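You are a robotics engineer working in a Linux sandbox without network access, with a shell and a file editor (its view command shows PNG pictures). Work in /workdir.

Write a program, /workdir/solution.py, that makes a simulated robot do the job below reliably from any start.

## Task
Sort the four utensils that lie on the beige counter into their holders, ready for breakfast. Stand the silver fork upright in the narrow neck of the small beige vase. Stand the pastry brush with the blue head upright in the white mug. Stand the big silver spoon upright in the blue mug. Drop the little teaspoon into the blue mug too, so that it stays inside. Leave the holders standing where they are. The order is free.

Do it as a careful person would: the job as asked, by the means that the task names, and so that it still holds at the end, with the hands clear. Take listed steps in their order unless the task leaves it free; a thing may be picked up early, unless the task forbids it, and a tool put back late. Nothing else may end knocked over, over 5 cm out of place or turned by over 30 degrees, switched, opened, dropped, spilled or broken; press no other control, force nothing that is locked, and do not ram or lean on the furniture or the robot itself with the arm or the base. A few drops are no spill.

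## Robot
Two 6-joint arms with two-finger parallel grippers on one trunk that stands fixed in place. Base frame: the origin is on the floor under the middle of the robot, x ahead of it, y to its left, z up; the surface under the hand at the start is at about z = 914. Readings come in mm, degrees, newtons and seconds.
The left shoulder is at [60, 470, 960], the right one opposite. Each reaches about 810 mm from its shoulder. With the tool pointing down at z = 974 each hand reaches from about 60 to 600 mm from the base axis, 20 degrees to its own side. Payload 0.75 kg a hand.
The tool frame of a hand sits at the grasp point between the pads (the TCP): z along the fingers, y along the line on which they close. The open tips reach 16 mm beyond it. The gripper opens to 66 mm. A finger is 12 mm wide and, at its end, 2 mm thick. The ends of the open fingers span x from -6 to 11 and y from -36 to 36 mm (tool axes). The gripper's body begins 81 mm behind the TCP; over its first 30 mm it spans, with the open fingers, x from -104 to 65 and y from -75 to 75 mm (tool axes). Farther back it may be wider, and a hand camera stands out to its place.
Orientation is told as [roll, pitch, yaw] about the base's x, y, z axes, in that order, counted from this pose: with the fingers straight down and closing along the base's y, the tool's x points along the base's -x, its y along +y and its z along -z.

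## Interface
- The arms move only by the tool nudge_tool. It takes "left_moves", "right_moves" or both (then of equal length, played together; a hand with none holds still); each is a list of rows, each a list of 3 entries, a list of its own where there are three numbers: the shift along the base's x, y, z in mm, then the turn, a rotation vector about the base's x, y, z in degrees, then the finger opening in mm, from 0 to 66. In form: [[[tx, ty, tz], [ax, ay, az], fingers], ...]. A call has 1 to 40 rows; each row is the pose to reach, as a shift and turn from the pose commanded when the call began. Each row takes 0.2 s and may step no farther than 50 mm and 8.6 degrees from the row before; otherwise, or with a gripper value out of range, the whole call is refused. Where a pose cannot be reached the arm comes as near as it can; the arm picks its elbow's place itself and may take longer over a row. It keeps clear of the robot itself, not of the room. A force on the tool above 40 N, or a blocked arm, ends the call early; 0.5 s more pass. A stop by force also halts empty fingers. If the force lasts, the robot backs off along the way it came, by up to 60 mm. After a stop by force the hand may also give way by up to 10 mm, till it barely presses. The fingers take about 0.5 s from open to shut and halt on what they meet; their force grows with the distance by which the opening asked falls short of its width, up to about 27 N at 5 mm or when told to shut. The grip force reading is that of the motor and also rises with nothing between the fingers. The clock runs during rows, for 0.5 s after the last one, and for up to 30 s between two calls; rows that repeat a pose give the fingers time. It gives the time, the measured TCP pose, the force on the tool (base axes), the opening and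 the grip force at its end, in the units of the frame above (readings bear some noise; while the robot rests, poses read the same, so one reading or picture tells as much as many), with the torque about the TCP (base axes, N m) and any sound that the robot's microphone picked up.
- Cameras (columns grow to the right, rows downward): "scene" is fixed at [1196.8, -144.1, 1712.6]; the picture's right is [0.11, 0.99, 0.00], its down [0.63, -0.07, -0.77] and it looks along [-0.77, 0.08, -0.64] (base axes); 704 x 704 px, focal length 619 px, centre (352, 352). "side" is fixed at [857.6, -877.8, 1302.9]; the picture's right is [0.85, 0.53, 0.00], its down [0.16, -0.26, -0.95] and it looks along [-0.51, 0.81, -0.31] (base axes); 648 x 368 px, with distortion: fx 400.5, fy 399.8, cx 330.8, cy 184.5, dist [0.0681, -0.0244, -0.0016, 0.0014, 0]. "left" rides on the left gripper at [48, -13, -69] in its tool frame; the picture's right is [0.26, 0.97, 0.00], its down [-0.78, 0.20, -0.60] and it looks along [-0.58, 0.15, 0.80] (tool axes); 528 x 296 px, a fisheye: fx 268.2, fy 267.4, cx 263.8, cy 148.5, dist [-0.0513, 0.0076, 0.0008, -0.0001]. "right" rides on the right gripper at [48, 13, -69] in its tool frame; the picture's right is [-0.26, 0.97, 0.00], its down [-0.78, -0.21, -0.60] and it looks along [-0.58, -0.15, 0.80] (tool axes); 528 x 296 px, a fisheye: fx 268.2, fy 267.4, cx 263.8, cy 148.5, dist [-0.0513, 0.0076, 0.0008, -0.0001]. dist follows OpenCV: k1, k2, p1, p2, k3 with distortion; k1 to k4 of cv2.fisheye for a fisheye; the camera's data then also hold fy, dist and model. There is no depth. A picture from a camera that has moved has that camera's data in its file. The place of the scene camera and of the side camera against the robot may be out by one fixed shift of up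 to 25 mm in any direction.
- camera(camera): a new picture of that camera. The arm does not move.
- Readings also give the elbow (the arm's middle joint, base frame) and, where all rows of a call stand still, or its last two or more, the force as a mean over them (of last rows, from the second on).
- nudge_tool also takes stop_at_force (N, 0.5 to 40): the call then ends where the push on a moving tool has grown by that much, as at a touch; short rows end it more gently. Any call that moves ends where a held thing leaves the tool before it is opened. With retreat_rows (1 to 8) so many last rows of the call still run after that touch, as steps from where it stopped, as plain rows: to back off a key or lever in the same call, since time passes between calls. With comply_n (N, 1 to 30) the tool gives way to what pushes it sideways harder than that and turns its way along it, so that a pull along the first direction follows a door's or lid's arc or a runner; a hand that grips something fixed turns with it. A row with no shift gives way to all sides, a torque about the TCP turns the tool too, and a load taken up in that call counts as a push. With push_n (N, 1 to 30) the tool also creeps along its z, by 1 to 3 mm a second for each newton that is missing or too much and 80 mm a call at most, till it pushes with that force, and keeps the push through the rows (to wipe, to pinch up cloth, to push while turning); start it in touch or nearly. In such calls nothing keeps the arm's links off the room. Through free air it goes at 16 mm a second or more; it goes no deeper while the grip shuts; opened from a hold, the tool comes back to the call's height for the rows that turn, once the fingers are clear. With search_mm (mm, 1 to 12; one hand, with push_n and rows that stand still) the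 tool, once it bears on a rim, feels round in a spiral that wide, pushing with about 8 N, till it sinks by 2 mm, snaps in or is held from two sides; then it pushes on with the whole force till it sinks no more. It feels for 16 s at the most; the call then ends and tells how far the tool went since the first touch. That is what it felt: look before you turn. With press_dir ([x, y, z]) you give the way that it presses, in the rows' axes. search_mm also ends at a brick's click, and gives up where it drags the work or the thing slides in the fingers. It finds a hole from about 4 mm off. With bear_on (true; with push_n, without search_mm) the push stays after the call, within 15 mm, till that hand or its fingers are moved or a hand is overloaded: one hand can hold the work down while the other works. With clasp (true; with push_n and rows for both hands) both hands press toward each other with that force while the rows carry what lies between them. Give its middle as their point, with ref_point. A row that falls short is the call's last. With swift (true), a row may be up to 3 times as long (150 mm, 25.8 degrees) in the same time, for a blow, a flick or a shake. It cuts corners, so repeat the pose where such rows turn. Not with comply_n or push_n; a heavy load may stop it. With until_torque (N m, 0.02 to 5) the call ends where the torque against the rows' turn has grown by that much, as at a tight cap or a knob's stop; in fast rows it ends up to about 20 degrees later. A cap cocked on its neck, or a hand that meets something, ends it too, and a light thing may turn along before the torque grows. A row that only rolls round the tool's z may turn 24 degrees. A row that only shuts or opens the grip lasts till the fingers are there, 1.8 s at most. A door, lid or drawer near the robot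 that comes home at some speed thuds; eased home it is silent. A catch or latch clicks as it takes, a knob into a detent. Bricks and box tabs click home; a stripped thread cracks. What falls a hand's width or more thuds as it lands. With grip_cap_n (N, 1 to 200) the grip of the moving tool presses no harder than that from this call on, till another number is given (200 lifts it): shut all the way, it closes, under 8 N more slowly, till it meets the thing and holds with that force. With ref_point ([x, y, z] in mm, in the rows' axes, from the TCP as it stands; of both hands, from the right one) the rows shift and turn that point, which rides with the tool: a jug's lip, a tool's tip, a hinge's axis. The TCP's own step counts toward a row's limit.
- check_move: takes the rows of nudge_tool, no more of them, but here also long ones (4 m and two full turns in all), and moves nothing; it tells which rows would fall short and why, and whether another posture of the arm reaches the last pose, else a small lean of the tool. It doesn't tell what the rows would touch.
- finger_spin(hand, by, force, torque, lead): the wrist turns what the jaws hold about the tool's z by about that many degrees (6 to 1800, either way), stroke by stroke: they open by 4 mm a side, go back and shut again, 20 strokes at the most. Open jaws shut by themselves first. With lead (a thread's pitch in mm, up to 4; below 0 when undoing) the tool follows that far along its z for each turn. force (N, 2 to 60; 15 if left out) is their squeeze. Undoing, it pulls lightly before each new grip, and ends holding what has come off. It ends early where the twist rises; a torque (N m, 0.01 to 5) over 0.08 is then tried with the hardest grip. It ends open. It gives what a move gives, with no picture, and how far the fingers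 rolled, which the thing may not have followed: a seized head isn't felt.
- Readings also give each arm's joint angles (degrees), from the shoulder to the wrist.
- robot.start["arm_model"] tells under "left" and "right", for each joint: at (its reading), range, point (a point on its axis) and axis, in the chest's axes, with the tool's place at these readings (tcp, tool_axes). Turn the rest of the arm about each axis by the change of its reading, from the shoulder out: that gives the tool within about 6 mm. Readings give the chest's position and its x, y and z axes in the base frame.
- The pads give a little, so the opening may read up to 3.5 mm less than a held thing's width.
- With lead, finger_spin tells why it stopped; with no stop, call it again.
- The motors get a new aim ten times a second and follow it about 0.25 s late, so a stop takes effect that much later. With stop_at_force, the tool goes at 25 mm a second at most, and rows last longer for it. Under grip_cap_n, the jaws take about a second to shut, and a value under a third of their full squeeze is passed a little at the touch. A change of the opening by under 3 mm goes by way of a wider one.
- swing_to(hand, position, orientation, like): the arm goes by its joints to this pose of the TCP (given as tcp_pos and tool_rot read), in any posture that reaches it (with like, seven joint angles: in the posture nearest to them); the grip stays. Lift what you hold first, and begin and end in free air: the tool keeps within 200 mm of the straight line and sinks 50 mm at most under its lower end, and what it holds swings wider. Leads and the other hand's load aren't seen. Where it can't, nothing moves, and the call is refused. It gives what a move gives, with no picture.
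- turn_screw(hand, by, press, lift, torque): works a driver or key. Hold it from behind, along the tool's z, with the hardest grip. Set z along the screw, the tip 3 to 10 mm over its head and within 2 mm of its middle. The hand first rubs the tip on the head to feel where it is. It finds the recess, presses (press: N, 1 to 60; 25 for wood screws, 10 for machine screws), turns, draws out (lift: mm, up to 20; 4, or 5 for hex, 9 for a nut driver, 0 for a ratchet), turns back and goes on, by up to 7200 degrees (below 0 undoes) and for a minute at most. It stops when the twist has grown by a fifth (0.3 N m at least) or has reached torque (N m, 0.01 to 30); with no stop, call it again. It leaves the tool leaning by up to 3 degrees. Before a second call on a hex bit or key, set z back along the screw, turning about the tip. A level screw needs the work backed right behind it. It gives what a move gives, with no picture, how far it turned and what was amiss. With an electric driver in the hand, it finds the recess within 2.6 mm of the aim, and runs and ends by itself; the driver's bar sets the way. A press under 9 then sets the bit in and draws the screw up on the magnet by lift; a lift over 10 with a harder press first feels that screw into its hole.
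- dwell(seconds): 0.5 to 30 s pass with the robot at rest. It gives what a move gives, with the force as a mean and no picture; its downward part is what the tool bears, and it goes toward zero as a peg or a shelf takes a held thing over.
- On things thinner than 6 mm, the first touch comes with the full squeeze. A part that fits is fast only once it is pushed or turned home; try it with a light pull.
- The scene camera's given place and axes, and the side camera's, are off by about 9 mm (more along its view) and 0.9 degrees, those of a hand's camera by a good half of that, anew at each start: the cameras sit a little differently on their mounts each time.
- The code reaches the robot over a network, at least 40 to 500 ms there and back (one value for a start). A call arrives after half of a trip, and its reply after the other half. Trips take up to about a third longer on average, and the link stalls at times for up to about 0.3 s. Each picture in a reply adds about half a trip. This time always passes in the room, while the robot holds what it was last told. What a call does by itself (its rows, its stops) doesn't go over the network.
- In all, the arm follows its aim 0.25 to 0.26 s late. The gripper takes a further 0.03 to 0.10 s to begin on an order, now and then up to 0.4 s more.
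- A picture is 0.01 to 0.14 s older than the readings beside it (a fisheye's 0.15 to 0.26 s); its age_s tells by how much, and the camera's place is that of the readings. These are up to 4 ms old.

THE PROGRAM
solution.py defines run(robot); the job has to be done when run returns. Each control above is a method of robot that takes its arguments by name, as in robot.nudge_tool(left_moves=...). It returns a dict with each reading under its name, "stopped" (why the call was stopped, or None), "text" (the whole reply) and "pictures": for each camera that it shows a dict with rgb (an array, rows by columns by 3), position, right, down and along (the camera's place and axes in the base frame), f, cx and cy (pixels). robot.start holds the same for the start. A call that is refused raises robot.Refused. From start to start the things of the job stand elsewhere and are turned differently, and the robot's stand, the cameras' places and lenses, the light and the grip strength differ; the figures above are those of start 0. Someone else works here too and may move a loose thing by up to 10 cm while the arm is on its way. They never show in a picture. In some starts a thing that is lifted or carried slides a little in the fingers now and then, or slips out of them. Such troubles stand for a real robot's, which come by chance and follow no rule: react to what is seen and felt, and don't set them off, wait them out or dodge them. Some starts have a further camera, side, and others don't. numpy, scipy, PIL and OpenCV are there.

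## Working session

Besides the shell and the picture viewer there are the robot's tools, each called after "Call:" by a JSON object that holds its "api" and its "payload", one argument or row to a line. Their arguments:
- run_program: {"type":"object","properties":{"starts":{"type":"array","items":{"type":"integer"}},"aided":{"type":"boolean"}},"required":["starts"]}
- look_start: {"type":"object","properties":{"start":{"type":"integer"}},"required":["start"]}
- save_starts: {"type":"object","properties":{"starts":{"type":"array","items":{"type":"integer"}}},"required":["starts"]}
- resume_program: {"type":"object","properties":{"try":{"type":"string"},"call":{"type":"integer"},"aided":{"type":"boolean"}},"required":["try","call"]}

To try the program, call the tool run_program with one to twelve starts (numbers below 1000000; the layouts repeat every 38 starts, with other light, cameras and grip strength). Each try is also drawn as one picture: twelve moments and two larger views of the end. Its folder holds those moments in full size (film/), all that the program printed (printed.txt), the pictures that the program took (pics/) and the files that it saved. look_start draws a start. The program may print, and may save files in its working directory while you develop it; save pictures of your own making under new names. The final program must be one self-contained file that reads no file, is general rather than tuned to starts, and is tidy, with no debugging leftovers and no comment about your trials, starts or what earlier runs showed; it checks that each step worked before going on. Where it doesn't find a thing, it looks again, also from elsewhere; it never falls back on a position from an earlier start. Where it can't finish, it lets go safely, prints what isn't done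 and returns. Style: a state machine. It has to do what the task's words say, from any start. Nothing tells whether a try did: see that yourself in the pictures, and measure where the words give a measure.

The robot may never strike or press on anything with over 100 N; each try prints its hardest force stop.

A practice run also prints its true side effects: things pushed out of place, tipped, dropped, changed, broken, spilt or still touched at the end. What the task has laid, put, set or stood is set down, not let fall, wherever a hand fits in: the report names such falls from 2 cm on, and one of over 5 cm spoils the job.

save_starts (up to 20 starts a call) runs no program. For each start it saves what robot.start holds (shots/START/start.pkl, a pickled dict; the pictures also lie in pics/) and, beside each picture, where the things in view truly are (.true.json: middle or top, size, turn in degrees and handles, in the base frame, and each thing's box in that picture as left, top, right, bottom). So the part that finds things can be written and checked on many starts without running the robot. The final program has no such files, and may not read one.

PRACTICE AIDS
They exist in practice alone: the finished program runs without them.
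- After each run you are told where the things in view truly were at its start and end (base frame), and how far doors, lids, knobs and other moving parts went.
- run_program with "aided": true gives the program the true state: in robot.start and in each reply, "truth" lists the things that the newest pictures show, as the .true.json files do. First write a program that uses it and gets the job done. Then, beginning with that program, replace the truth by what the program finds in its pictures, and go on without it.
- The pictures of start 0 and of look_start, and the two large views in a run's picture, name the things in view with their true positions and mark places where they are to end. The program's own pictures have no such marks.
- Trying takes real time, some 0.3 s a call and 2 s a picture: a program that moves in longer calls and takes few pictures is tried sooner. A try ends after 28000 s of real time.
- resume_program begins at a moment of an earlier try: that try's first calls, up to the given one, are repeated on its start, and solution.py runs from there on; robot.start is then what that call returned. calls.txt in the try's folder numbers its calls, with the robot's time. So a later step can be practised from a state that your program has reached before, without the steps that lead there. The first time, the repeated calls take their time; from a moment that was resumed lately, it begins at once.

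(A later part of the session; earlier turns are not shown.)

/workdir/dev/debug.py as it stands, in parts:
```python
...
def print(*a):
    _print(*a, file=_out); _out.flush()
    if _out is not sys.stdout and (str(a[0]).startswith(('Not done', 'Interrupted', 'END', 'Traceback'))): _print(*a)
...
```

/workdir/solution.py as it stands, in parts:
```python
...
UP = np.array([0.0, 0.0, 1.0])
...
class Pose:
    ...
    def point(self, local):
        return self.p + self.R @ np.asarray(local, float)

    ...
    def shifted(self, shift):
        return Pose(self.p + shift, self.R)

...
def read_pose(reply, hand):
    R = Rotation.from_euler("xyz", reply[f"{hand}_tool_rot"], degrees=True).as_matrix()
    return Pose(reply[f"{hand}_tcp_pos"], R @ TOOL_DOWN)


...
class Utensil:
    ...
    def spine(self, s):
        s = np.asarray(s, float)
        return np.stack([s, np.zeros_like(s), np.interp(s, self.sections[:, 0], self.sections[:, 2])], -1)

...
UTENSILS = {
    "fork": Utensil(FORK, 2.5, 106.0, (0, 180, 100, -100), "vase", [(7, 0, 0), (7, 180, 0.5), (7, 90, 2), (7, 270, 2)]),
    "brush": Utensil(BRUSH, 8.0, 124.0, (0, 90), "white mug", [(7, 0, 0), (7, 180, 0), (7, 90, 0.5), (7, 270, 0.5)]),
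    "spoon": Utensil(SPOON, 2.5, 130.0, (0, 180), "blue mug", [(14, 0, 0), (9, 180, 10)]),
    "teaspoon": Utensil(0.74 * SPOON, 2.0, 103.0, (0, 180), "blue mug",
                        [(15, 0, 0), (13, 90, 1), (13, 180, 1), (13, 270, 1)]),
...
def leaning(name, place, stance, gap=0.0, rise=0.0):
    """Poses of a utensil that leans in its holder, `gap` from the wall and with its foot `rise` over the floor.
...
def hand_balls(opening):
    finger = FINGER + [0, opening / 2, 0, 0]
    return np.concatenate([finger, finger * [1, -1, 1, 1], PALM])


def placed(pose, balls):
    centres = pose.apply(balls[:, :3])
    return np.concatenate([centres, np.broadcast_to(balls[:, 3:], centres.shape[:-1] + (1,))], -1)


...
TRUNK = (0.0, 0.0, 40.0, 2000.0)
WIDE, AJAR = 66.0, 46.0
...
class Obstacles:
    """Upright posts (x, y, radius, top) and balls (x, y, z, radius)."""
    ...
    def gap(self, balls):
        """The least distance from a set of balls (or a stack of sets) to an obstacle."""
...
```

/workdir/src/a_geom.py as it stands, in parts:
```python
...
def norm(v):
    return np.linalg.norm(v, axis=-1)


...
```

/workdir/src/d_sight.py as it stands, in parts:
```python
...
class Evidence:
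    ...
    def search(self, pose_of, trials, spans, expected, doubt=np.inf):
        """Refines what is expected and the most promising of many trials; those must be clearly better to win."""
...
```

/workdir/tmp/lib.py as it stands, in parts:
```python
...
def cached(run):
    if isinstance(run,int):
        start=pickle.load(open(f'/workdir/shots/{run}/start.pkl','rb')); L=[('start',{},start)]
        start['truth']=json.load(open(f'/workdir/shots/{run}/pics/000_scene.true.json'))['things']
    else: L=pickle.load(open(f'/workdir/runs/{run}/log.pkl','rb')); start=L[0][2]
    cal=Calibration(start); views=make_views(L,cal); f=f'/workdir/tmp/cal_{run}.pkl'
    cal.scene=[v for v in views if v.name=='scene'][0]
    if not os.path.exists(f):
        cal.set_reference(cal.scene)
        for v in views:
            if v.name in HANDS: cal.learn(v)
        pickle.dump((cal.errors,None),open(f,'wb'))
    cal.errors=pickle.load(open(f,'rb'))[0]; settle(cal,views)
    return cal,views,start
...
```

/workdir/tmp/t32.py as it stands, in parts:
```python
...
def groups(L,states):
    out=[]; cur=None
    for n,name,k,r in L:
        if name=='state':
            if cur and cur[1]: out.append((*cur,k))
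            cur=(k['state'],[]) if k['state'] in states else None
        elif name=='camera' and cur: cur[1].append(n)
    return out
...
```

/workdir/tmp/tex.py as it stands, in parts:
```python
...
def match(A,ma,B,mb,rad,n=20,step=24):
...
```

```bash
cd /workdir; cmp solution.py tmp/final_024.py && echo same; diff -r src tmp/src_024 && echo srcsame; for d in runs/028_start330 runs/028_start315 runs/028_start333 runs/027_start305 runs/023_start290; do echo $d $(ls $d) $(ls $d/pics 2>/dev/null | wc -l); done; ls dev; cat dev/debug.py; cat tmp/dry.sh; ls shots | head -50 | tr '\n' ' '
```

```text
same
srcsame
runs/028_start330 calls.txt film.png printed.txt solution.py 0
runs/028_start315 calls.txt film.png printed.txt solution.py 0
runs/028_start333 calls.txt film.png printed.txt solution.py 0
runs/027_start305 calls.txt film.png printed.txt solution.py 0
runs/023_start290 calls.txt debug.txt film.png printed.txt solution.py 0
base.py
base2.py
debug.py
kin.py
layouts.py
probe.py
v_cycle.py
v_slant.py
variants.py


# ===== practice only =====
import sys, pickle, time, traceback, os
np.set_printoptions(suppress=True, linewidth=200, precision=1)
LOG = []
_out = open('debug.txt', 'w') if 'DRY' not in globals() else sys.stdout; _print = print
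def print(*a):
    _print(*a, file=_out); _out.flush()
    if _out is not sys.stdout and (str(a[0]).startswith(('Not done', 'Interrupted', 'END', 'Traceback'))): _print(*a)
def _things(T):
    o = {}; mugs = sorted([t for t in T if t['name'] == 'mug'], key=lambda t: t['centre'][1])
    for t in T:
        if 'size' in t: o[{'small vase': 'vase', 'pastry brush': 'brush'}.get(t['name'], t['name'])] = t
    return o
class Proxy:
    def __init__(s, r):
        s.r = r; s.start = r.start; s.Refused = r.Refused; LOG.append(('start', {}, r.start)); s.n = 0; s.truth = r.start.get('truth')
    def __getattr__(s, name):
        def call(**k):
            r = getattr(s.r, name)(**k); s.n += 1
            q = {a: b for a, b in r.items() if a != 'pictures'}
            q['pictures'] = {c: {**p, 'rgb': cv2.imencode('.png', np.ascontiguousarray(p['rgb']))[1]} for c, p in r.get('pictures', {}).items()}
            LOG.append((name, k, q))
            if r.get('truth'): s.truth = r['truth']
            if r.get('stopped'): print('   [%d] STOPPED' % s.n, r['stopped'])
            return r
        return call
def _wrap(cls, name, after=None, before=None):
    f = getattr(cls, name) if not isinstance(cls, dict) else cls[name]
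    def g(*a, **k):
        if before: before(*a, **k)
        r = f(*a, **k)
        if after: after(r, *a, **k)
        return r
    g.__name__ = name
    if isinstance(cls, dict): cls[name] = g
    else: setattr(cls, name, g)
T0 = time.time(); JOB = [None]
def _n(): return JOB[0].body.robot.n
def _pp(P): return (P.p.copy(), P.R.copy())
def _enter(state):
    def before(job):
        JOB[0] = job
        print('[%d] t=%.0f real=%.0f cpu=%.0f %s %s %s %s' % (_n(), job.body.reading['time'], time.time() - T0, time.process_time(), state.upper(), job.name, job.hand, job.option if state in ('approach', 'grasp') else job.stances.get(job.name)))
        LOG.append(('state', dict(state=state, name=job.name, hand=job.hand, option=job.option, held=job.held and _pp(job.held), errors=job.body.calibration.errors.copy(),
                                  holders=dict(job.table.holders), handles=dict(job.table.handles), edge=job.table.edge, lying={n: _pp(p) for n, p in job.table.lying.items()},
                                  standing={n: _pp(p) for n, p in job.table.standing.items()}), {}))
    return before
for _s in ('survey choose inspect search approach grasp route hand_over set_down carry watch aim lower release verify retake recover report review give_up').split():
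    if hasattr(Job, _s): _wrap(Job, _s, before=_enter(_s))
def _truth(name, pose):
    T = JOB[0].body.robot.truth
    t = _things(T).get(name) if T else None
    if not t: return ''
    c = pose.apply(UTENSILS[name].edge[0]); c = pose.point((UTENSILS[name].edge[0].min(0) + UTENSILS[name].edge[0].max(0)) / 2)
    d = unit(np.array(t['centre']) - t['handles'][0])
    return ' | vs truth dc %s z %s/%s tilt %s yaw %s (%.0f,%.0f)' % (c - t['centre'], np.array([f(pose.apply(UTENSILS[name].edge[0])[:, 2]) for f in (min, max)]), t['foot_top_z'], t['tilt'], t['yaw'], np.degrees(np.arcsin(pose.R[2, 0])), bearing(pose.R[:, 0]))
def _held(r, name, views, tool, held, place, solids):
    sh = UTENSILS[name]
    print('   [%d] held q=%.2f seen=%.1f foot moved %s tcp-in-utensil %s w=%.1f%s' % (_n(), r.quality, r.seen, r.pose.p - held.p, r.pose.inverse().p, JOB[0].body.width(JOB[0].hand), _truth(name, tool @ r.pose)))
    LOG.append(('held', dict(name=name, tool=_pp(tool), held=_pp(held), found=_pp(r.pose), quality=r.quality, n=len(views), hand=JOB[0].hand), {}))
_wrap(globals(), 'fit_held', _held)
def _stand(r, name, views, place, solids, stance):
    line = unit(r.pose.R @ (UTENSILS[name].spine(UTENSILS[name].neck) - UTENSILS[name].spine(0.0)))
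    print('   [%d] standing %s %s q=%.2f seen=%.1f lean %.0f az %.0f%s' % (_n(), name, stance[:3], r.quality, r.seen, np.degrees(np.arccos(line[2])), bearing(line), _truth(name, r.pose)))
    LOG.append(('standing', dict(name=name, found=_pp(r.pose), quality=r.quality, n=len(views), place=place, stance=stance), {}))
_wrap(globals(), 'fit_standing', _stand)
_wrap(globals(), 'find_lying', lambda r, *a: [print('   [%d] found %s q=%.2f seen=%.1f at %s up %.0f%s' % (_n(), n, s.quality, s.seen, place_of(n, s.pose), s.pose.R[2, 2], _truth(n, s.pose))) for n, s in r.items()])
_wrap(globals(), 'find_holder', lambda r, n, *a: print('   [%d] found %s q=%.2f seen=%.1f at %s' % (_n(), n, r.quality, r.seen, r.pose.p[:2])))
_wrap(globals(), 'plan_pick', lambda r, n, l, t, d=True, retries=0: d and print('   plan', n, r))
_wrap(Job, 'track_holders', lambda r, job, v: print('   [%d] holders' % _n(), {n[:5]: p[:2].round().tolist() for n, p in job.table.holders.items()}, 'unseen', set(job.table.holders) - r[0] or '', 'MOVED %s %s' % (r[1], job.table.handles) if r[1] else ''))
_wrap(Body, 'learn', lambda r, b, v: print('   calib ties', len(b.calibration.ties), b.calibration.errors if len(v) > 4 else ''))
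def _reach(r, b, hand, pose, *a):
    t = b.tool(hand); print('   [%d] reach %s %s err %s %.1f F %s w %.1f' % (_n(), hand[0], pose.p, t.p - pose.p, norm(turn_vector(t.R @ pose.R.T)), b.reading[hand + '_contact_force'], b.width(hand)))
_wrap(Body, 'reach', _reach)
_wrap(Body, 'touch_down', _reach)
_wrap(Body, 'nudge', lambda r, b, h, p: sys._getframe(2).f_code.co_name != 'reach' and _reach(r, b, h, p))
def _glide(r, b, ways):
    for h, w in ways.items(): print('   [%d] glide %s vias %d to %s err %s' % (_n(), h[0], len(w) - 1, np.round(w[-1]), b.tool(h).p - forward(h, np.array(w[-1])).p))
_wrap(Body, 'glide', _glide)
_wrap(Body, 'play', lambda r, b, aims, *m: LOG.append(('played', {h: (inverse(h, b.arms[h].command), b.arms[h].q.copy()) for h in aims}, {})))
_wrap(Body, 'grip', lambda r, b, h, *o: print('   [%d] grip %s %.0f -> %.1f/%.1f F %s z %.1f' % (_n(), h[0], o[-1], b.width(h), b.squeeze(h), b.reading[h + '_contact_force'], b.tool(h).p[2])))
_wrap(Job, 'see_lying', lambda r, job, v: print('   [%d] lying q=%.2f%s' % (_n(), r, _truth(job.name, job.table.lying[job.name]))))
_run = run
def run(robot):
    try:
        globals().get('variant', lambda r: 0)(robot)
        _run(Proxy(robot))
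    except Exception:
        print("Traceback " + traceback.format_exc()[-500:])
    finally:
        import resource; print('END real=%.0f cpu=%.0f mem=%.0f' % (time.time() - T0, time.process_time(), resource.getrusage(0).ru_maxrss / 1e3))
        pickle.dump(LOG, open('log.pkl', 'wb'))
python tmp/fake.py "$@" > tmp/o1.txt; grep -E "=====|plan |Interr|Not done|Trace|Error|HAND_OVER|SET_DOWN|RELEASE" tmp/o1.txt | sed -e 's/np.float64//; s/Pick(cost=//; s/, hand=/ /; s/, option=array//; s/\(\.[0-9]\)[0-9]*/\1/g; s/\[[0-9]*\] t=.*cpu=[0-9]* //; s/RELEASE [a-z]* [a-z]*/>/; s/HAND_OVER.*/HAND/; s/[.,]* \+/ /g' | tr -d "()'" | paste -sd' ' | sed 's/=====/\n/g; s/ plan//g; s/right/R/g; s/left/L/g; s/\.\]/]/g' | cut -c1-330
0 1 10 11 12 13 14 15 16 17 18 19 2 20 21 22 23 24 25 26 27 28 29 3 30 31 32 33 34 35 36 37 4 5 6 7 8 9 
```

```bash
cd /workdir; find . -name 'log.pkl' | wc -l; find . -name 'log.pkl' -printf '%p %s\n' | sort | tail -80 | awk '{printf "%s(%d) ", $1, $2/1e6}' | sed 's#./runs/##g; s#/log.pkl##g'; echo; du -sh runs; grep -h "standing spoon" runs/02[0-3]*/debug.txt runs/01[6-9]*/debug.txt | head -20 | cut -c1-220; cat tmp/ed.py; cat tmp/show.sh; cat tmp/pics.py; cat tmp/lib.py
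```

```text
66
002_start0(5) 003_start0(21) 003_start12(21) 004_start0(19) 004_start12(20) 005_start12(36) 005_start3(37) 006_start10(34) 006_start3(37) 006_start5(35) 006_start6(40) 006_start8(40) 007_start11(37) 007_start13(37) 007_start14(38) 007_start16(38) 007_start19(32) 007_start2(10) 007_start4(35) 007_start45(33) 007_start46(31) 007_start47(37) 008_start76(34) 008_start77(38) 008_start81(31) 008_start83(33) 008_start86(34) 008_start87(40) 008_start89(36) 008_start93(35) 009_start115(40) 009_start118(36) 009_start122(38) 009_start123(37) 009_start126(31) 009_start128(32) 009_start130(34) 009_start132(30) 009_start133(32) 011_start153(35) 011_start155(34) 011_start157(32) 011_start158(33) 011_start159(36) 011_start162(33) 011_start169(36) 011_start78(36) 011_start79(34) 012_start190(40) 012_start194(35) 012_start198(33) 012_start20(30) 012_start202(37) 012_start21(32) 012_start23(37) 012_start24(38) 012_start25(34) 012_start27(36) 021_start266(11) 021_start269(11) 021_start272(11) 021_start275(10) 021_start278(11) 021_start281(11) 021_start284(11) 021_start287(11) 
2.2G	runs
   [212] standing spoon [80. 26.  0.] q=0.62 seen=2.1 lean 24 az 80 | vs truth dc [-2.4  0.7 -2. ] z [ 920.  1093.4]/[919.0, 1097.0] tilt 117 yaw -99.0 (62,80)
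   [219] standing spoon [80.5 28.3  1.2] q=0.63 seen=2.1 lean 25 az 83 | vs truth dc [-2.3 -0.8 -2.3] z [ 919.4 1093. ]/[919.0, 1097.0] tilt 117 yaw -99.0 (62,86)
   [223] standing spoon [86.2 28.3 21.9] q=0.60 seen=1.3 lean 23 az 82 | vs truth dc [-0.6  1.5 -1.2] z [ 919.7 1095. ]/[919.0, 1097.0] tilt 117 yaw -99.0 (64,80)
   [252] standing spoon [90. 14.  0.] q=0.55 seen=1.9 lean 14 az 86 | vs truth dc [-1.1 -1.  -1.2] z [ 919.8 1104.5]/[920.0, 1107.0] tilt 106 yaw -94.0 (73,89)
   [299] standing spoon [89.  17.6  9.4] q=0.53 seen=0.2 lean 13 az 90 | vs truth dc [-2.2 -0.2 -2. ] z [ 919.9 1105. ]/[920.0, 1107.0] tilt 105 yaw -94.0 (74,87)
   [235] standing spoon [150.  26.   0.] q=0.56 seen=1.9 lean 23 az 153 | vs truth dc [ 2.   0.3 -1.2] z [ 919.7 1094.9]/[919.0, 1097.0] tilt 116 yaw -28.0 (64,151)
   [242] standing spoon [150.4  27.  -12.5] q=0.56 seen=1.2 lean 24 az 154 | vs truth dc [ 3.2 -0.9 -2. ] z [ 919.7 1093.5]/[919.0, 1097.0] tilt 116 yaw -28.0 (62,156)
   [246] standing spoon [156.1  28.2  10.6] q=0.45 seen=0.7 lean 26 az 152 | vs truth dc [ 2.6 -0.2 -2.9] z [ 919.4 1091.7]/[919.0, 1097.0] tilt 116 yaw -28.0 (61,154)
   [275] standing spoon [190.  14.   0.] q=0.40 seen=0.9 lean 12 az -176 | vs truth dc [ 2.8  6.6 -0.6] z [ 920.  1105.8]/[920.0, 1107.0] tilt 106 yaw 4.0 (75,-175)
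   [317] standing spoon [184.9  15.9   3.1] q=0.55 seen=0.5 lean 14 az -178 | vs truth dc [ 2.6  7.3 -1.3] z [ 919.5 1104.2]/[920.0, 1107.0] tilt 106 yaw 5.0 (73,-171)
   [180] standing spoon [110.  26.   0.] q=0.52 seen=1.3 lean 25 az 108 | vs truth dc [-2.8 -3.6 -2.3] z [ 919.8 1092.8]/[919.0, 1097.0] tilt 117 yaw -68.0 (62,107)
   [188] standing spoon [106.4  28.7  -7.5] q=0.53 seen=1.8 lean 26 az 109 | vs truth dc [-3.  -4.2 -3.3] z [ 919.7 1091. ]/[919.0, 1097.0] tilt 117 yaw -68.0 (61,107)
   [193] standing spoon [106.9  29.9 -11.9] q=0.69 seen=1.4 lean 25 az 110 | vs truth dc [-2.8 -3.2 -2.7] z [ 919.7 1092.2]/[919.0, 1097.0] tilt 117 yaw -68.0 (62,108)
   [221] standing spoon [100.  14.   0.] q=0.37 seen=1.7 lean 13 az 84 | vs truth dc [-4.4 -3.6 -1.9] z [ 919.8 1105.2]/[920.0, 1108.0] tilt 105 yaw -75.0 (74,88)
   [265] standing spoon [88.9 16.6 14.4] q=0.52 seen=0.6 lean 14 az 90 | vs truth dc [-2.3 -3.1 -2.3] z [ 919.9 1104.3]/[920.0, 1108.0] tilt 105 yaw -75.0 (73,88)
   [195] standing spoon [90. 26.  0.] q=0.67 seen=1.9 lean 25 az 88 | vs truth dc [ 7.  -8.7 -1.4] z [ 919.9 1092.8]/[919.0, 1095.0] tilt 118 yaw -89.0 (62,88)
   [204] standing spoon [87.5 28.8 -4.4] q=0.63 seen=1.7 lean 25 az 90 | vs truth dc [ 7.8 -8.7 -1.3] z [ 919.8 1092.9]/[919.0, 1095.0] tilt 118 yaw -89.0 (62,91)
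   [210] standing spoon [91.7 28.6  8.1] q=0.71 seen=1.4 lean 24 az 89 | vs truth dc [ 7.  -7.1 -0.9] z [ 919.8 1093.6]/[919.0, 1095.0] tilt 118 yaw -89.0 (63,87)
   [245] standing spoon [80. 14. 12.] q=0.60 seen=1.8 lean 14 az 81 | vs truth dc [ 6.4 -9.6 -1.2] z [ 920.  1104.6]/[920.0, 1107.0] tilt 106 yaw -91.0 (73,81)
   [295] standing spoon [80.9 17.6 -1.8] q=0.58 seen=0.5 lean 14 az 77 | vs truth dc [10.6 -8.7 -1.2] z [ 919.7 1104.4]/[920.0, 1107.0] tilt 106 yaw -91.0 (73,72)
def sub(f, a, b, n=1):
    s=open(f).read(); assert s.count(a)>=1, (f,a); assert n!=1 or s.count(a)==1,(f,a,s.count(a)); open(f,'w').write(s.replace(a,b))
def between(f, a, b, new):
    s=open(f).read(); i=s.index(a); j=s.index(b,i) if b else len(s); open(f,'w').write(s[:i]+new+s[j:])
#!/bin/bash
# show.sh run from to
python - "$@" <<'P'
import sys,re
run=sys.argv[1]; a=int(sys.argv[2]) if len(sys.argv)>2 else 0; b=int(sys.argv[3]) if len(sys.argv)>3 else 9999
n=0
import os
f=f'/workdir/runs/{run}/debug.txt'
for l in open(f if os.path.exists(f) else f'/workdir/runs/{run}/printed.txt'):
    m=re.match(r'\s*\[(\d+)\]',l)
    if m: n=int(m.group(1))
    if a<=n<=b:
        l=l.rstrip().replace('np.float64','').replace('.0,',',').replace('.0]',']')
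        if 'holders {' in l and 'MOVED' not in l:
            u=l.split('unseen')[1].strip()
            if not u: continue
            l='   [%d] unseen %s'%(n,u)
        l=re.sub(r' +',' ',l); l=re.sub(r' real=\d+ cpu=\d+','',l)
        print(l[:200])
P
import sys; sys.path.insert(0,'/workdir/tmp')
from lib import *
# pics.py cols scale run:call,call ...
cols=int(sys.argv[1]); S=float(sys.argv[2]); ims=[]; labs=[]
for a in sys.argv[3:]:
    run,calls=a.split(':'); calls=[int(c) for c in calls.split(',')]
    L=load(run)
    for n,name,k,r in L:
        if name=='camera' and n in calls:
            c=k['camera']; im=np.ascontiguousarray(rgb_of(r['pictures'][c])[...,::-1])
            if c=='scene':
                T=things(L[0][3]['truth']) if L[0][3].get('truth') else None
                v=View(c,{**r['pictures'][c],'rgb':im}); u=v.project(np.array([480.,0,1020])).astype(int)
                x0=int(np.clip(u[0]-264,0,im.shape[1]-528)); y0=int(np.clip(u[1]-148,0,im.shape[0]-296)); im=im[y0:y0+296,x0:x0+528]
            ims.append(im); labs.append(f'{run} {n} {c}')
mont(ims,'/workdir/tmp/m.png',cols,S,labels=labs)
import glob, pickle, sys, json, time, os
sys.path.insert(0,'/workdir/tmp')
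for _f in sorted(glob.glob('/workdir/src/[a-z]_*.py')): exec(compile(open(_f).read(),_f,'exec'))
from mont import mont
np.set_printoptions(suppress=True,linewidth=200,precision=2)
def things(T):
    o={}; mugs=sorted([t for t in T if t['name']=='mug'],key=lambda t:t['centre'][1])
    for t in T:
        if 'size' not in t: continue
        d=heading(t['yaw']); c=np.array(t['centre']); n=t['name']
        if n=='mug': n='white mug' if t is mugs[0] else 'blue mug'; c=c-18.3*d
        o[{'small vase':'vase','pastry brush':'brush'}.get(n,n)]=dict(c=c,d=d,yaw=t['yaw'],size=t['size'],raw=t)
    return o
def make_views(L,cal):
    views=[]; last=L[0][2]
    for n,k,r in L:
        if 'right_tcp_pos' in r: last=r
        for name,p in r.get('pictures',{}).items():
            if name=='side': continue
            v=View(name,p); v.q={h:inverse(h,read_pose(last,h)) for h in HANDS}; v.truth=r.get('truth'); v.grip={h:last[h+'_grip_width'] for h in HANDS}
            if name in HANDS: v.joints=v.q[name]=inverse(name,v.stated@cal.mount[name].inverse())
            views.append(v)
    return views
def settle(cal,views):
    for v in views:
        v.pose=cal.camera_pose(v); v.cache={}
        v.robot=np.concatenate([robot_balls(h,v.q[h]+cal.offsets(h),hand_balls(v.grip[h])) for h in HANDS if h!=v.name])
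def cached(run):
    if isinstance(run,int):
        start=pickle.load(open(f'/workdir/shots/{run}/start.pkl','rb')); L=[('start',{},start)]
        start['truth']=json.load(open(f'/workdir/shots/{run}/pics/000_scene.true.json'))['things']
    else: L=pickle.load(open(f'/workdir/runs/{run}/log.pkl','rb')); start=L[0][2]
    cal=Calibration(start); views=make_views(L,cal); f=f'/workdir/tmp/cal_{run}.pkl'
    cal.scene=[v for v in views if v.name=='scene'][0]
    if not os.path.exists(f):
        cal.set_reference(cal.scene)
        for v in views:
            if v.name in HANDS: cal.learn(v)
        pickle.dump((cal.errors,None),open(f,'wb'))
    cal.errors=pickle.load(open(f,'rb'))[0]; settle(cal,views)
    return cal,views,start
def bgr(v): return np.ascontiguousarray(v.rgb[...,::-1])
def draw(im,v,pts,col=(0,255,0),S=1):
    for u in v.project(pts.reshape(-1,3)): 
        if abs(u).max()<3000: cv2.circle(im,(int((u[0]+.5)*S),int((u[1]+.5)*S)),1,col,-1)
def true_table(T):
    O=things(T); t=Table()
    for n,o in O.items():
        if n in HOLDERS:
            t.holders[n]=on_counter(o['c'][:2])
            if 'mug' in n: t.handles[n]=o['yaw']
        else: t.lying[n]=lying_at(UTENSILS[n],False)(np.r_[o['c'][:2],o['yaw']+180*('spoon' in n)])
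    return t
def shot_truth(i): return json.load(open(f'/workdir/shots/{i}/pics/000_scene.true.json'))['things']
def load(run):
    L=pickle.load(open(f'/workdir/runs/{run}/log.pkl','rb'))
    n=0; out=[]
    for name,k,r in L:
        if name not in ('start','state','held','standing','played','note'): n+=1
        out.append((n,name,k,r))
    return out
def rgb_of(p):
    return cv2.imdecode(p['rgb'],1) if p['rgb'].ndim<3 else p['rgb']
def views_at(run_or_L,calls):
    """views of the given camera calls, posed with the calibration of the state then"""
    L=load(run_or_L) if isinstance(run_or_L,str) else run_or_L
    cal=Calibration(L[0][3]); last=L[0][3]; out=[]
    nxt={}
    for n,name,k,r in L:
        if name=='state' and n<=max(calls): cal.errors=k['errors']; st=k
    for n,name,k,r in L:
        if 'right_tcp_pos' in r: last=r
        if name=='camera' and n in calls:
            c=k['camera']; p=dict(r['pictures'][c]); p['rgb']=rgb_of(p)
            v=View(c,p); v.q={h:inverse(h,read_pose(last,h)) for h in HANDS}; v.truth=r.get('truth'); v.grip={h:last[h+'_grip_width'] for h in HANDS}; v.n=n
            if c in HANDS: v.joints=v.q[c]=inverse(c,v.stated@cal.mount[c].inverse())
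            out.append(v)
    settle(cal,out)
    return cal,out,stgrep: runs/01[6-9]*/debug.txt: No such file or directory
```

```bash
cd /workdir; cat > tmp/t70.py <<'E'
import sys; sys.path.insert(0,'/workdir')
from solution import *
np.set_printoptions(suppress=True,precision=1,linewidth=200)
place=np.array([659,-51,914.])
def P(p,r): return read_pose({'left_tcp_pos':p,'left_tool_rot':r},'left')
a,b=P([605.9,-57.6,1132.3],[144.5,-80.1,-177.5]),P([608.6,-60.1,1033.3],[137.4,-82.8,-173.0])
print(a.R.T)
for az in range(100,230,10):
    pose=leaning('spoon',place,np.array([az,14.,0]))
    ob=Obstacles(np.array([TRUNK]),placed(pose,UTENSILS['spoon'].balls))
    print(az,pose.point(UTENSILS['spoon'].spine(189.)),[ [round(float(ob.gap(placed(b.shifted(z*UP),hand_balls(o)))),1) for z in (0,50,100)] for o in (AJAR,0.)])
E
python tmp/t70.py
```

```text
[[ 0.2  0.  -1. ]
 [ 0.5  0.8  0.1]
 [ 0.8 -0.5  0.1]]
100 [ 651.7   -9.6 1106.9] [[25.1, 26.9, 36.0], [46.4, 47.1, 53.1]]
110 [ 644.6  -11.5 1106.9] [[19.9, 20.7, 30.5], [40.9, 41.2, 46.4]]
120 [ 638.   -14.6 1106.9] [[14.4, 14.6, 25.4], [35.3, 35.1, 39.9]]
130 [ 632.   -18.8 1106.9] [[8.8, 8.7, 21.0], [29.5, 28.9, 33.6]]
140 [ 626.8  -24.  1106.9] [[3.1, 3.2, 17.8], [24.0, 22.8, 28.0]]
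150 [ 622.6  -30.  1106.9] [[-2.7, -1.2, 16.2], [18.9, 17.0, 23.6]]
160 [ 619.5  -36.6 1106.9] [[-7.8, -5.7, 16.6], [14.6, 11.8, 20.6]]
170 [ 617.6  -43.7 1106.9] [[-4.8, -3.8, 18.9], [9.4, 7.9, 18.1]]
180 [ 616.9  -51.  1106.9] [[-0.1, 1.8, 22.7], [5.5, 2.9, 17.6]]
190 [ 617.6  -58.3 1106.9] [[3.1, 4.9, 27.3], [3.5, 0.4, 19.4]]
200 [ 619.5  -65.4 1106.9] [[7.2, 9.1, 30.7], [1.3, -3.3, 22.0]]
210 [ 622.6  -72.  1106.9] [[11.8, 13.7, 31.1], [2.9, -0.5, 24.1]]
220 [ 626.8  -78.  1106.9] [[16.3, 18.4, 32.6], [7.2, 5.4, 27.7]]
```

```bash
cd /workdir; cat tmp/fake.py; cat tmp/fuzz.py; cat dev/layouts.py | head -30
```

```text
# dry run without physics: kinematic robot, true geometry in place of sight
import sys; sys.path.insert(0,'/workdir/tmp')
DRY=1
exec(open('/workdir/solution.py').read())
from lib import true_table, shot_truth
import lib
class Fake:
    class Refused(Exception): pass
    def __init__(s,i):
        s.start=pickle.load(open(f'/workdir/shots/{i}/start.pkl','rb')); s.cmd={h:read_pose(s.start,h) for h in HANDS}; s.w={h:66 for h in HANDS}; s.t=0; s.T=true_table(shot_truth(i)); s.q={}
    def nudge_tool(s,**k):
        for h in HANDS:
            if h+'_moves' in k:
                R=k[h+'_moves']; assert 0<len(R)<=40; P=[s.cmd[h]]+[s.cmd[h].adjusted(np.r_[r[0],r[1]]) for r in R]
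                for a,b in zip(P,P[1:]): assert norm(a.p-b.p)<=50 and norm(turn_vector(a.R@b.R.T))<=8.6,(norm(a.p-b.p),norm(turn_vector(a.R@b.R.T)))
                s.cmd[h]=P[-1]; s.w[h]=max(R[-1][2],5)
        s.t+=.5+.2*len(R); r={'time':s.t,'stopped':None}
        for h in HANDS:
            qc=inverse(h,s.cmd[h]); fr=abs(lag(h,qc,np.ones(6))-lag(h,qc,0.)); mid=qc+lag(h,qc,0.); s.q[h]=np.clip(s.q.get(h,mid),mid-fr,mid+fr); P=forward(h,s.q[h]); r[h+'_tcp_pos']=P.p; r[h+'_tool_rot']=Rotation.from_matrix(P.R@TOOL_DOWN).as_euler('xyz',degrees=True); r[h+'_grip_width']=s.w[h]; r[h+'_contact_force']=0; r[h+'_grip_force']=20
        return r
def dry(i):
    F=Fake(i); G=globals()
    Body.look=lambda s,*c:[View('scene',F.start['pictures']['scene']) for _ in c]; Body.learn=lambda s,v:None; Calibration.set_reference=lambda s,v:None
    def fm(job,v): job.table.holders=F.T.holders; job.table.handles=F.T.handles; job.table.lying={n:Pose(p.p,p.R) for n,p in F.T.lying.items()}
    Job.find_missing=fm; Job.track_holders=lambda j,v:(set(j.table.holders),set())
    G['find_lying']=lambda names,*a:{n:Sighting(Pose(F.T.lying[n].p,F.T.lying[n].R),.7,2) for n in names}
    G['fit_lying']=lambda n,*a:Sighting(Pose(F.T.lying[n].p,F.T.lying[n].R),.7,2)
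    G['fit_held']=lambda n,v,t,h,p,s:Sighting(h,.7,2)
    last={}
    rel=Job.release
    def release(j): last[j.name]=j.body.tool(j.hand)@j.held; return rel(j)
    Job.release=release
    G['fit_standing']=lambda n,*a:Sighting(last[n],.7,2,a[-1][:3])
    G.get("variant", lambda r: 0)(F)
    try: _run(Proxy(F))
    finally: Job.release=rel
for i in sys.argv[1:]: print('=====',i); dry(int(i))
# the state machine against random troubles
import sys; sys.argv, args = sys.argv[:1], sys.argv[1:]
exec(open('/workdir/tmp/fake.py').read())
import io
def fuzz(seed):
    global _out
    rng=np.random.default_rng(seed); i=int(rng.integers(20)); F=Fake(i); G=globals(); P=dict(stop=rng.choice([0,.02,.1]),slip=rng.choice([0,.02,.06]),blind=rng.choice([0,.15,.5]),refuse=rng.choice([0,0,.03]))
    _out=open(f'/workdir/tmp/fuzz_{seed%2}.txt','w'); LOG.clear()
    nud=F.nudge_tool; empty={h:False for h in HANDS}; inside={}
    def nudge(**k):
        if rng.random()<P['refuse']: raise F.Refused('no')
        stop=None; job=JOB[0]
        if rng.random()<P['stop']: stop='force'
        if job.held is not None and not empty[job.hand] and rng.random()<P['slip']:
            stop='the held thing left the tool'; empty[job.hand]=True
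            F.T.lying[job.name]=lying_at(UTENSILS[job.name],rng.choice(UTENSILS[job.name].rests))(np.r_[job.body.tool(job.hand).p[:2]+rng.normal(0,30,2),rng.uniform(-180,180)])
        if stop: n=rng.integers(1,len(next(iter(k.values())))+1); k={a:b[:n] for a,b in k.items()}
        r=nud(**k); r['stopped']=stop
        for h in HANDS:
            if F.w[h]>5: empty[h]=False
            if empty[h]: r[h+'_grip_width']=0.1; r[h+'_grip_force']=15
            if stop and h+'_moves' in k: F.cmd[h]=read_pose(r,h)
        return r
    F.nudge_tool=nudge
    Body.look=lambda s,*c:[View('scene',F.start['pictures']['scene']) for _ in c]; Body.learn=lambda s,v:None; Calibration.set_reference=lambda s,v:None
    q=lambda: .1 if rng.random()<P['blind'] else .7
    def noisy(p,s=1.): return p.adjusted(rng.normal(0,s,6)*[1,1,.3,.3,.3,1])
    G['find_holder']=lambda n,*a:Sighting(upright_at(F.T.holders.get(n,np.array([800,0,0.]))[:2]+rng.normal(0,1,2)),q(),2)
    G['fit_holder']=G['find_holder']; G['find_handle']=lambda v,p,s:F.T.handles[min(F.T.handles,key=lambda n:norm(F.T.holders[n]-p))]
    G['find_lying']=lambda names,*a:{n:Sighting(noisy(F.T.lying[n]),q()*(n not in inside),2) for n in names}
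    G['fit_lying']=lambda n,*a:Sighting(noisy(F.T.lying[n]),q()*(n not in inside),2)
    G['fit_held']=lambda n,v,t,h,p,s:Sighting(h.adjusted(rng.normal(0,1.5,6)*[1,.3,1,.3,1,.3]),q(),2)
    rel,sd=Job.release,Job.set_down
    def release(j): inside[j.name]=j.body.tool(j.hand)@j.held; return rel(j)
    def set_down(j):
        try: return sd(j)
        finally:
            if j.name in j.table.lying: F.T.lying[j.name]=j.table.lying[j.name]
    Job.release=release; Job.set_down=set_down
    G['fit_standing']=lambda n,*a:Sighting(inside.get(n),q()*(n in inside),2,a[-1][:3])
    t=time.time()
    try: _run(Proxy(F)); job=JOB[0]; _print(seed,i,{k:float(v) for k,v in P.items()},'calls',job.body.robot.n,'in',len(inside),'held',job.held is not None,'abandoned',job.abandoned,'home',[bool(abs(job.body.joints(h)-HOME).max()<9) for h in HANDS],'%.0fs'%(time.time()-t),flush=True)
    except Exception: _print(seed,i,P,traceback.format_exc(),flush=True)
    finally: Job.release=rel; Job.set_down=sd
for s in range(*map(int,args)): fuzz(s)
VASES = np.array([[688.0, -122.0], [613.0, 125.0], [615.0, 122.0], [580.0, 58.0], [666.0, 62.0], [617.0, 21.0], [536.0, -53.0], [670.0, 125.0], [590.0, -2.0], [674.0, 134.0], [670.0, -155.0], [685.0, 151.0], [520.0, 15.0], [630.0, 22.0], [577.0, 14.0], [555.0, 27.0], [609.0, -128.0], [631.0, 34.0], [604.0, -13.0], [645.0, -69.0]])
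def layout(robot):
    c = [t["centre"][:2] for t in robot.start["truth"] if t["name"] == "small vase"][0]
    return int(norm(VASES - c).argmin())
```

```bash
cd /workdir; sed -i "s#exec(open('/workdir/solution.py').read())#exec(open('/workdir/tmp/dbg.py').read())#" tmp/fake.py; sed -i '1i cat /workdir/src/[a-z]_*.py /workdir/dev/debug.py > /workdir/tmp/dbg.py' tmp/dry.sh; time bash tmp/dry.sh 26 27; grep -E "CARRY|RELEASE" tmp/o1.txt | cut -c1-150; bash tmp/show.sh 012_start26 | grep -E "plan|CARRY|RELEASE|standing" | cut -c1-200
```

```text
 26  fork 1.2 R[106 -10 -7 0] > [250 7 0 0]  brush 5.7 R[ 74 -30 0 0] HAND > [140 7 180 0]  spoon 13.0 L[121 -40 -7 0] SET_DOWN spoon L [ 0 14 0 0]  spoon 0.7 L[130 0 0 0]  spoon 16.3 L[121 -40 -7 0] SET_DOWN spoon L [ 0 14 0 0]  spoon 1.0 L[124 10 0 0]  spoon 16.4 L[ 80 -40 0 0] HAND > [170 9 180 10]  teaspoon 12.0 L[100.4 0  0
 27  fork 0.4 R[106 -10 0 0] > [240 7 0 0]  brush 0.0 R[124 0 0 0] > [180 7 0 0]  spoon 0.0 L[130 0 0 0] > [110 14 0 0]  teaspoon 8.7 L[ 53 -40 7 0] HAND Interrupted in hand_over: the arm fell short HAND > [320 13 90 1]
[19] t=68 real=0 cpu=1 CARRY fork right [250.   7.   0.   0.]
[29] t=95 real=1 cpu=1 RELEASE fork right [250.   7.   0.   0.]
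[53] t=156 real=2 cpu=3 CARRY brush left [140.   7. 180.   0.]
[61] t=178 real=3 cpu=3 RELEASE brush left [140.   7. 180.   0.]
[120] t=318 real=6 cpu=6 CARRY spoon right [170.   9. 180.  10.]
[130] t=343 real=6 cpu=7 RELEASE spoon right [170.   9. 180.  10.]
[162] t=413 real=9 cpu=9 CARRY teaspoon left [160.  15.   0.   0.]
[172] t=440 real=9 cpu=10 RELEASE teaspoon left [160.  15.   0.   0.]
[19] t=66 real=10 cpu=10 CARRY fork right [240.   7.   0.   0.]
[29] t=91 real=10 cpu=11 RELEASE fork right [240.   7.   0.   0.]
[43] t=125 real=11 cpu=11 CARRY brush right [180.   7.   0.   0.]
[52] t=147 real=11 cpu=12 RELEASE brush right [180.   7.   0.   0.]
[65] t=176 real=12 cpu=12 CARRY spoon left [110.  14.   0.   0.]
[75] t=203 real=12 cpu=12 RELEASE spoon left [110.  14.   0.   0.]
[104] t=268 real=13 cpu=14 CARRY teaspoon right [320.  13.  90.   1.]
[113] t=289 real=13 cpu=14 RELEASE teaspoon right [320.  13.  90.   1.]
 plan fork Pick(cost=(1.102495579560557), hand='right', option=array([106., -10., -7., 0.]))
[36] t=107 CARRY fork right [260. 7. 0. 0.]
[54] t=143 RELEASE fork right [260. 7. 0. 0.]
 [61] standing fork [260. 7. 0.] q=0.54 seen=1.9 lean 23 az -100 | vs truth dc [-1.5 -1.6 -0.1] z [ 918.2 1099.9]/[912, 1105] tilt 108 yaw -100.0 (73,-105)
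 plan brush Pick(cost=(5.707612896887783), hand='right', option=array([ 74., -30., 0., 0.]))
[88] t=226 CARRY brush left [140. 7. 180. 0.]
[106] t=264 RELEASE brush left [146. 7. 180. 0.]
 [113] standing brush [146. 7. 180.] q=0.63 seen=2.0 lean 11 az 149 | vs truth dc [ 1. -2.4 -1.8] z [ 920. 1122.6]/[921, 1126] tilt 80 yaw 143.0 (79,149)
 plan spoon Pick(cost=(13.087061247887988), hand='left', option=array([121., -40., -7., 0.]))
 plan spoon Pick(cost=(0.7592649828624206), hand='left', option=array([130., 0., 0., 0.]))
[146] t=356 CARRY spoon left [150. 14. 0. 0.]
 plan spoon Pick(cost=(5.806862882773273), hand='left', option=array([ 80., -20., 0., 0.]))
[192] t=495 CARRY spoon right [170. 14. 0. 0.]
[210] t=536 RELEASE spoon right [170. 14. 0. 0.]
 [217] standing spoon [170. 14. 0.] q=0.54 seen=1.7 lean 14 az 174 | vs truth dc [ 1.4 -0.9 -1.2] z [ 919.9 1104.5]/[920, 1107] tilt 106 yaw -5.0 (73,172)
 plan teaspoon Pick(cost=(7.2034886619731155), hand='left', option=array([103., 10., 0., 0.]))
 plan teaspoon Pick(cost=(7.208816107210509), hand='left', option=array([103., 10., 0., 0.]))
[259] t=653 CARRY teaspoon left [120. 15. 0. 0.]
 plan teaspoon Pick(cost=(7.50977888276969), hand='left', option=array([103., 10., 0., 0.]))
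 plan teaspoon Pick(cost=(7.8609170715808965), hand='left', option=array([103., 10., 0., 0.]))
[300] t=745 CARRY teaspoon left [120. 15. 0. 0.]
[318] t=783 RELEASE teaspoon left [120. 15. 0. 0.]
 [325] standing teaspoon [120. 15. 0.] q=0.63 seen=1.3 lean 19 az 100 | vs truth dc [-1.1 -4.1 -1.1] z [ 920. 1052.6]/[920, 1055] tilt 111 yaw -75.0 (67,100)
 [331] standing fork [259.2 22.1 13.8] q=0.59 seen=0.5 lean 22 az -99 | vs truth dc [-1.2 -1.7 0.4] z [ 918.2 1101. ]/[912, 1105] tilt 108 yaw -100.0 (74,-105)
 [331] standing brush [148.7 10.7 176.9] q=0.52 seen=0.5 lean 11 az 149 | vs truth dc [ 1.2 -3.9 -2. ] z [ 919.9 1122.3]/[921, 1126] tilt 80 yaw 143.0 (78,149)
 [331] standing spoon [172.1 17.7 -5. ] q=0.48 seen=0.6 lean 42 az -10 | vs truth dc [-12.6 2.2 -7.4] z [ 919.4 1059.2]/[912, 1084] tilt 57 yaw -175.0 (51,-12)
 [331] standing teaspoon [100. 20.1 2.5] q=0.51 seen=0.3 lean 19 az 100 | vs truth dc [-1.5 -4. -0.9] z [ 920. 1053.]/[920, 1055] tilt 111 yaw -75.0 (68,100)
real	0m13.577s
user	0m13.370s
sys	0m0.368s
```

```bash
cd /workdir; cat > tmp/t71.py <<'E'
import re,glob,numpy as np
# misfits of fit_standing in old logs
tot={};bad=[]
for f in sorted(glob.glob('runs/0*_start*/debug.txt')):
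    st=''
    for l in open(f):
        m=re.match(r'\[\d+\] t=\S+ real=\S+ cpu=\S+ (\w+) (\w+)',l)
        if m: st=m.group(1)
        m=re.search(r'\[(\d+)\] standing (\w+) (\[.*?\]) q=(\S+) seen=(\S+) lean (\S+) az (\S+) \| vs truth dc \[(.*?)\].*tilt (\S+) yaw (\S+)',l)
        if m:
            dc=np.array(m.group(8).split(),float); q,seen=float(m.group(4)),float(m.group(5))
            k=(m.group(2),st); tot.setdefault(k,[]).append((np.linalg.norm(dc),q,seen))
            if np.linalg.norm(dc)>17 and q>.3 and seen>.4: bad.append((f[5:-10],st,m.groups()))
for k,v in sorted(tot.items()):
    v=np.array(v); print(k,len(v),'accepted',((v[:,1]>.3)&(v[:,2]>.4)).sum(),'seen med',np.median(v[:,2]))
for b in bad: print(b)
E
python tmp/t71.py
```

```text
('brush', 'INSPECT') 2 accepted 0 seen med 1.3
('brush', 'RETAKE') 107 accepted 106 seen med 2.2
('brush', 'REVIEW') 80 accepted 78 seen med 0.6
('brush', 'VERIFY') 132 accepted 131 seen med 2.1
('fork', 'REVIEW') 77 accepted 72 seen med 0.6
('fork', 'SEARCH') 1 accepted 1 seen med 1.5
('fork', 'VERIFY') 77 accepted 76 seen med 2.0
('spoon', 'RETAKE') 41 accepted 41 seen med 1.5
('spoon', 'REVIEW') 77 accepted 56 seen med 0.5
('spoon', 'SEARCH') 2 accepted 2 seen med 2.2
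('spoon', 'VERIFY') 97 accepted 95 seen med 1.9
('teaspoon', 'INSPECT') 1 accepted 1 seen med 0.9
('teaspoon', 'REVIEW') 76 accepted 33 seen med 0.4
('teaspoon', 'SEARCH') 1 accepted 0 seen med 1.7
('teaspoon', 'VERIFY') 76 accepted 73 seen med 1.3
('007_start12', 'VERIFY', ('58', 'fork', '[270.   7.   0.]', '0.34', '2.3', '6', '-96', ' 3.7 14.6  7.9', '109', '-90.0'))
('007_start45', 'VERIFY', ('150', 'spoon', '[170.   9. 270.]', '0.55', '1.8', '19', '-135', ' -3.8 -11.3  12.4', '56', '53.0'))
('008_start79', 'VERIFY', ('295', 'teaspoon', '[250.  13. 270.]', '0.41', '1.6', '35', '-33', ' 16.1  22.4 -11.4', '100', '43.0'))
('008_start79', 'REVIEW', ('301', 'spoon', '[71.8 17.7  3.1]', '0.66', '0.5', '28', '69', '-9.1 51.1  6.6', '56', '134.0'))
('008_start79', 'REVIEW', ('301', 'teaspoon', '[328.5  34.6  93.8]', '0.42', '0.5', '36', '-33', ' 15.7  24.5 -12.4', '100', '43.0'))
('008_start86', 'REVIEW', ('191', 'fork', '[249.8  22.8   3.1]', '0.37', '0.6', '20', '-45', '18.9  5.7  2.9', '109', '-110.0'))
('008_start87', 'VERIFY', ('231', 'teaspoon', '[260.  13. 270.]', '0.61', '0.9', '7', '86', '-25.6  26.2   4.4', '80', '-136.0'))
('009_start115', 'VERIFY', ('238', 'teaspoon', '[270.  13. 270.]', '0.56', '0.9', '15', '110', '-33.6  22.3   0.4', '78', '-148.0'))
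('009_start79', 'SEARCH', ('210', 'spoon', '[70. 14.  0.]', '0.34', '1.8', '31', '47', '180.3 -38.9 118.9', '65', '8.0'))
('009_start79', 'REVIEW', ('469', 'spoon', '[46.5 34.8 -5. ]', '0.40', '0.5', '30', '38', ' 735.5 -242.5  992.8', '14', '-37.0'))
('011_start155', 'REVIEW', ('183', 'teaspoon', '[233.2   4.8 310. ]', '0.39', '0.5', '27', '-4', '21.4 25.4 -3.2', '74', '59.0'))
('011_start158', 'REVIEW', ('173', 'teaspoon', '[347.2  16.4 198.8]', '0.50', '0.7', '34', '15', '-16.9   8.2  -8.7', '73', '-179.0'))
('011_start159', 'VERIFY', ('229', 'teaspoon', '[270.  15.   0.]', '0.50', '0.8', '15', '90', '-4.4 45.1  1.4', '114', '80.0'))
('012_start198', 'VERIFY', ('178', 'teaspoon', '[210.  15.   0.]', '0.63', '0.9', '5', '89', '16.5 44.   1.6', '109', '28.0'))
('012_start20', 'VERIFY', ('172', 'teaspoon', '[260.  13. 270.]', '0.70', '0.9', '12', '87', '-10.   36.    8.6', '60', '-166.0'))
('012_start21', 'REVIEW', ('183', 'brush', '[269.7  30.8  -7.5]', '0.69', '0.7', '28', '84', ' 4.8 51.2  1.9', '57', '-86.0'))
('012_start25', 'VERIFY', ('185', 'teaspoon', '[270.  13. 270.]', '0.50', '1.3', '22', '80', '-4.5 47.5 -6. ', '94', '43.0'))
('022_start266', 'VERIFY', ('293', 'teaspoon', '[270.  13. 270.]', '0.67', '0.9', '10', '97', '-21.   48.2   1.1', '77', '138.0'))
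('022_start272', 'REVIEW', ('265', 'teaspoon', '[329.2  19.6 190.6]', '0.41', '0.6', '39', '-41', '-19.4  12.7 -11.4', '74', '169.0'))
('023_start267', 'VERIFY', ('271', 'teaspoon', '[270.  13. 258.]', '0.57', '1.0', '10', '102', '-17.2  48.9   1.1', '76', '104.0'))
('023_start267', 'REVIEW', ('277', 'teaspoon', '[108.    9.3 104.4]', '0.47', '0.5', '10', '102', '-17.3  49.9   1. ', '76', '104.0'))
('023_start293', 'VERIFY', ('286', 'teaspoon', '[286.  13. 102.]', '0.49', '0.9', '36', '-102', ' 11.   13.2 -10.8', '78', '77.0'))
('023_start293', 'REVIEW', ('291', 'teaspoon', '[258.4  35.  167.5]', '0.48', '0.6', '36', '-99', ' 12.   13.7 -11. ', '78', '77.0'))
```

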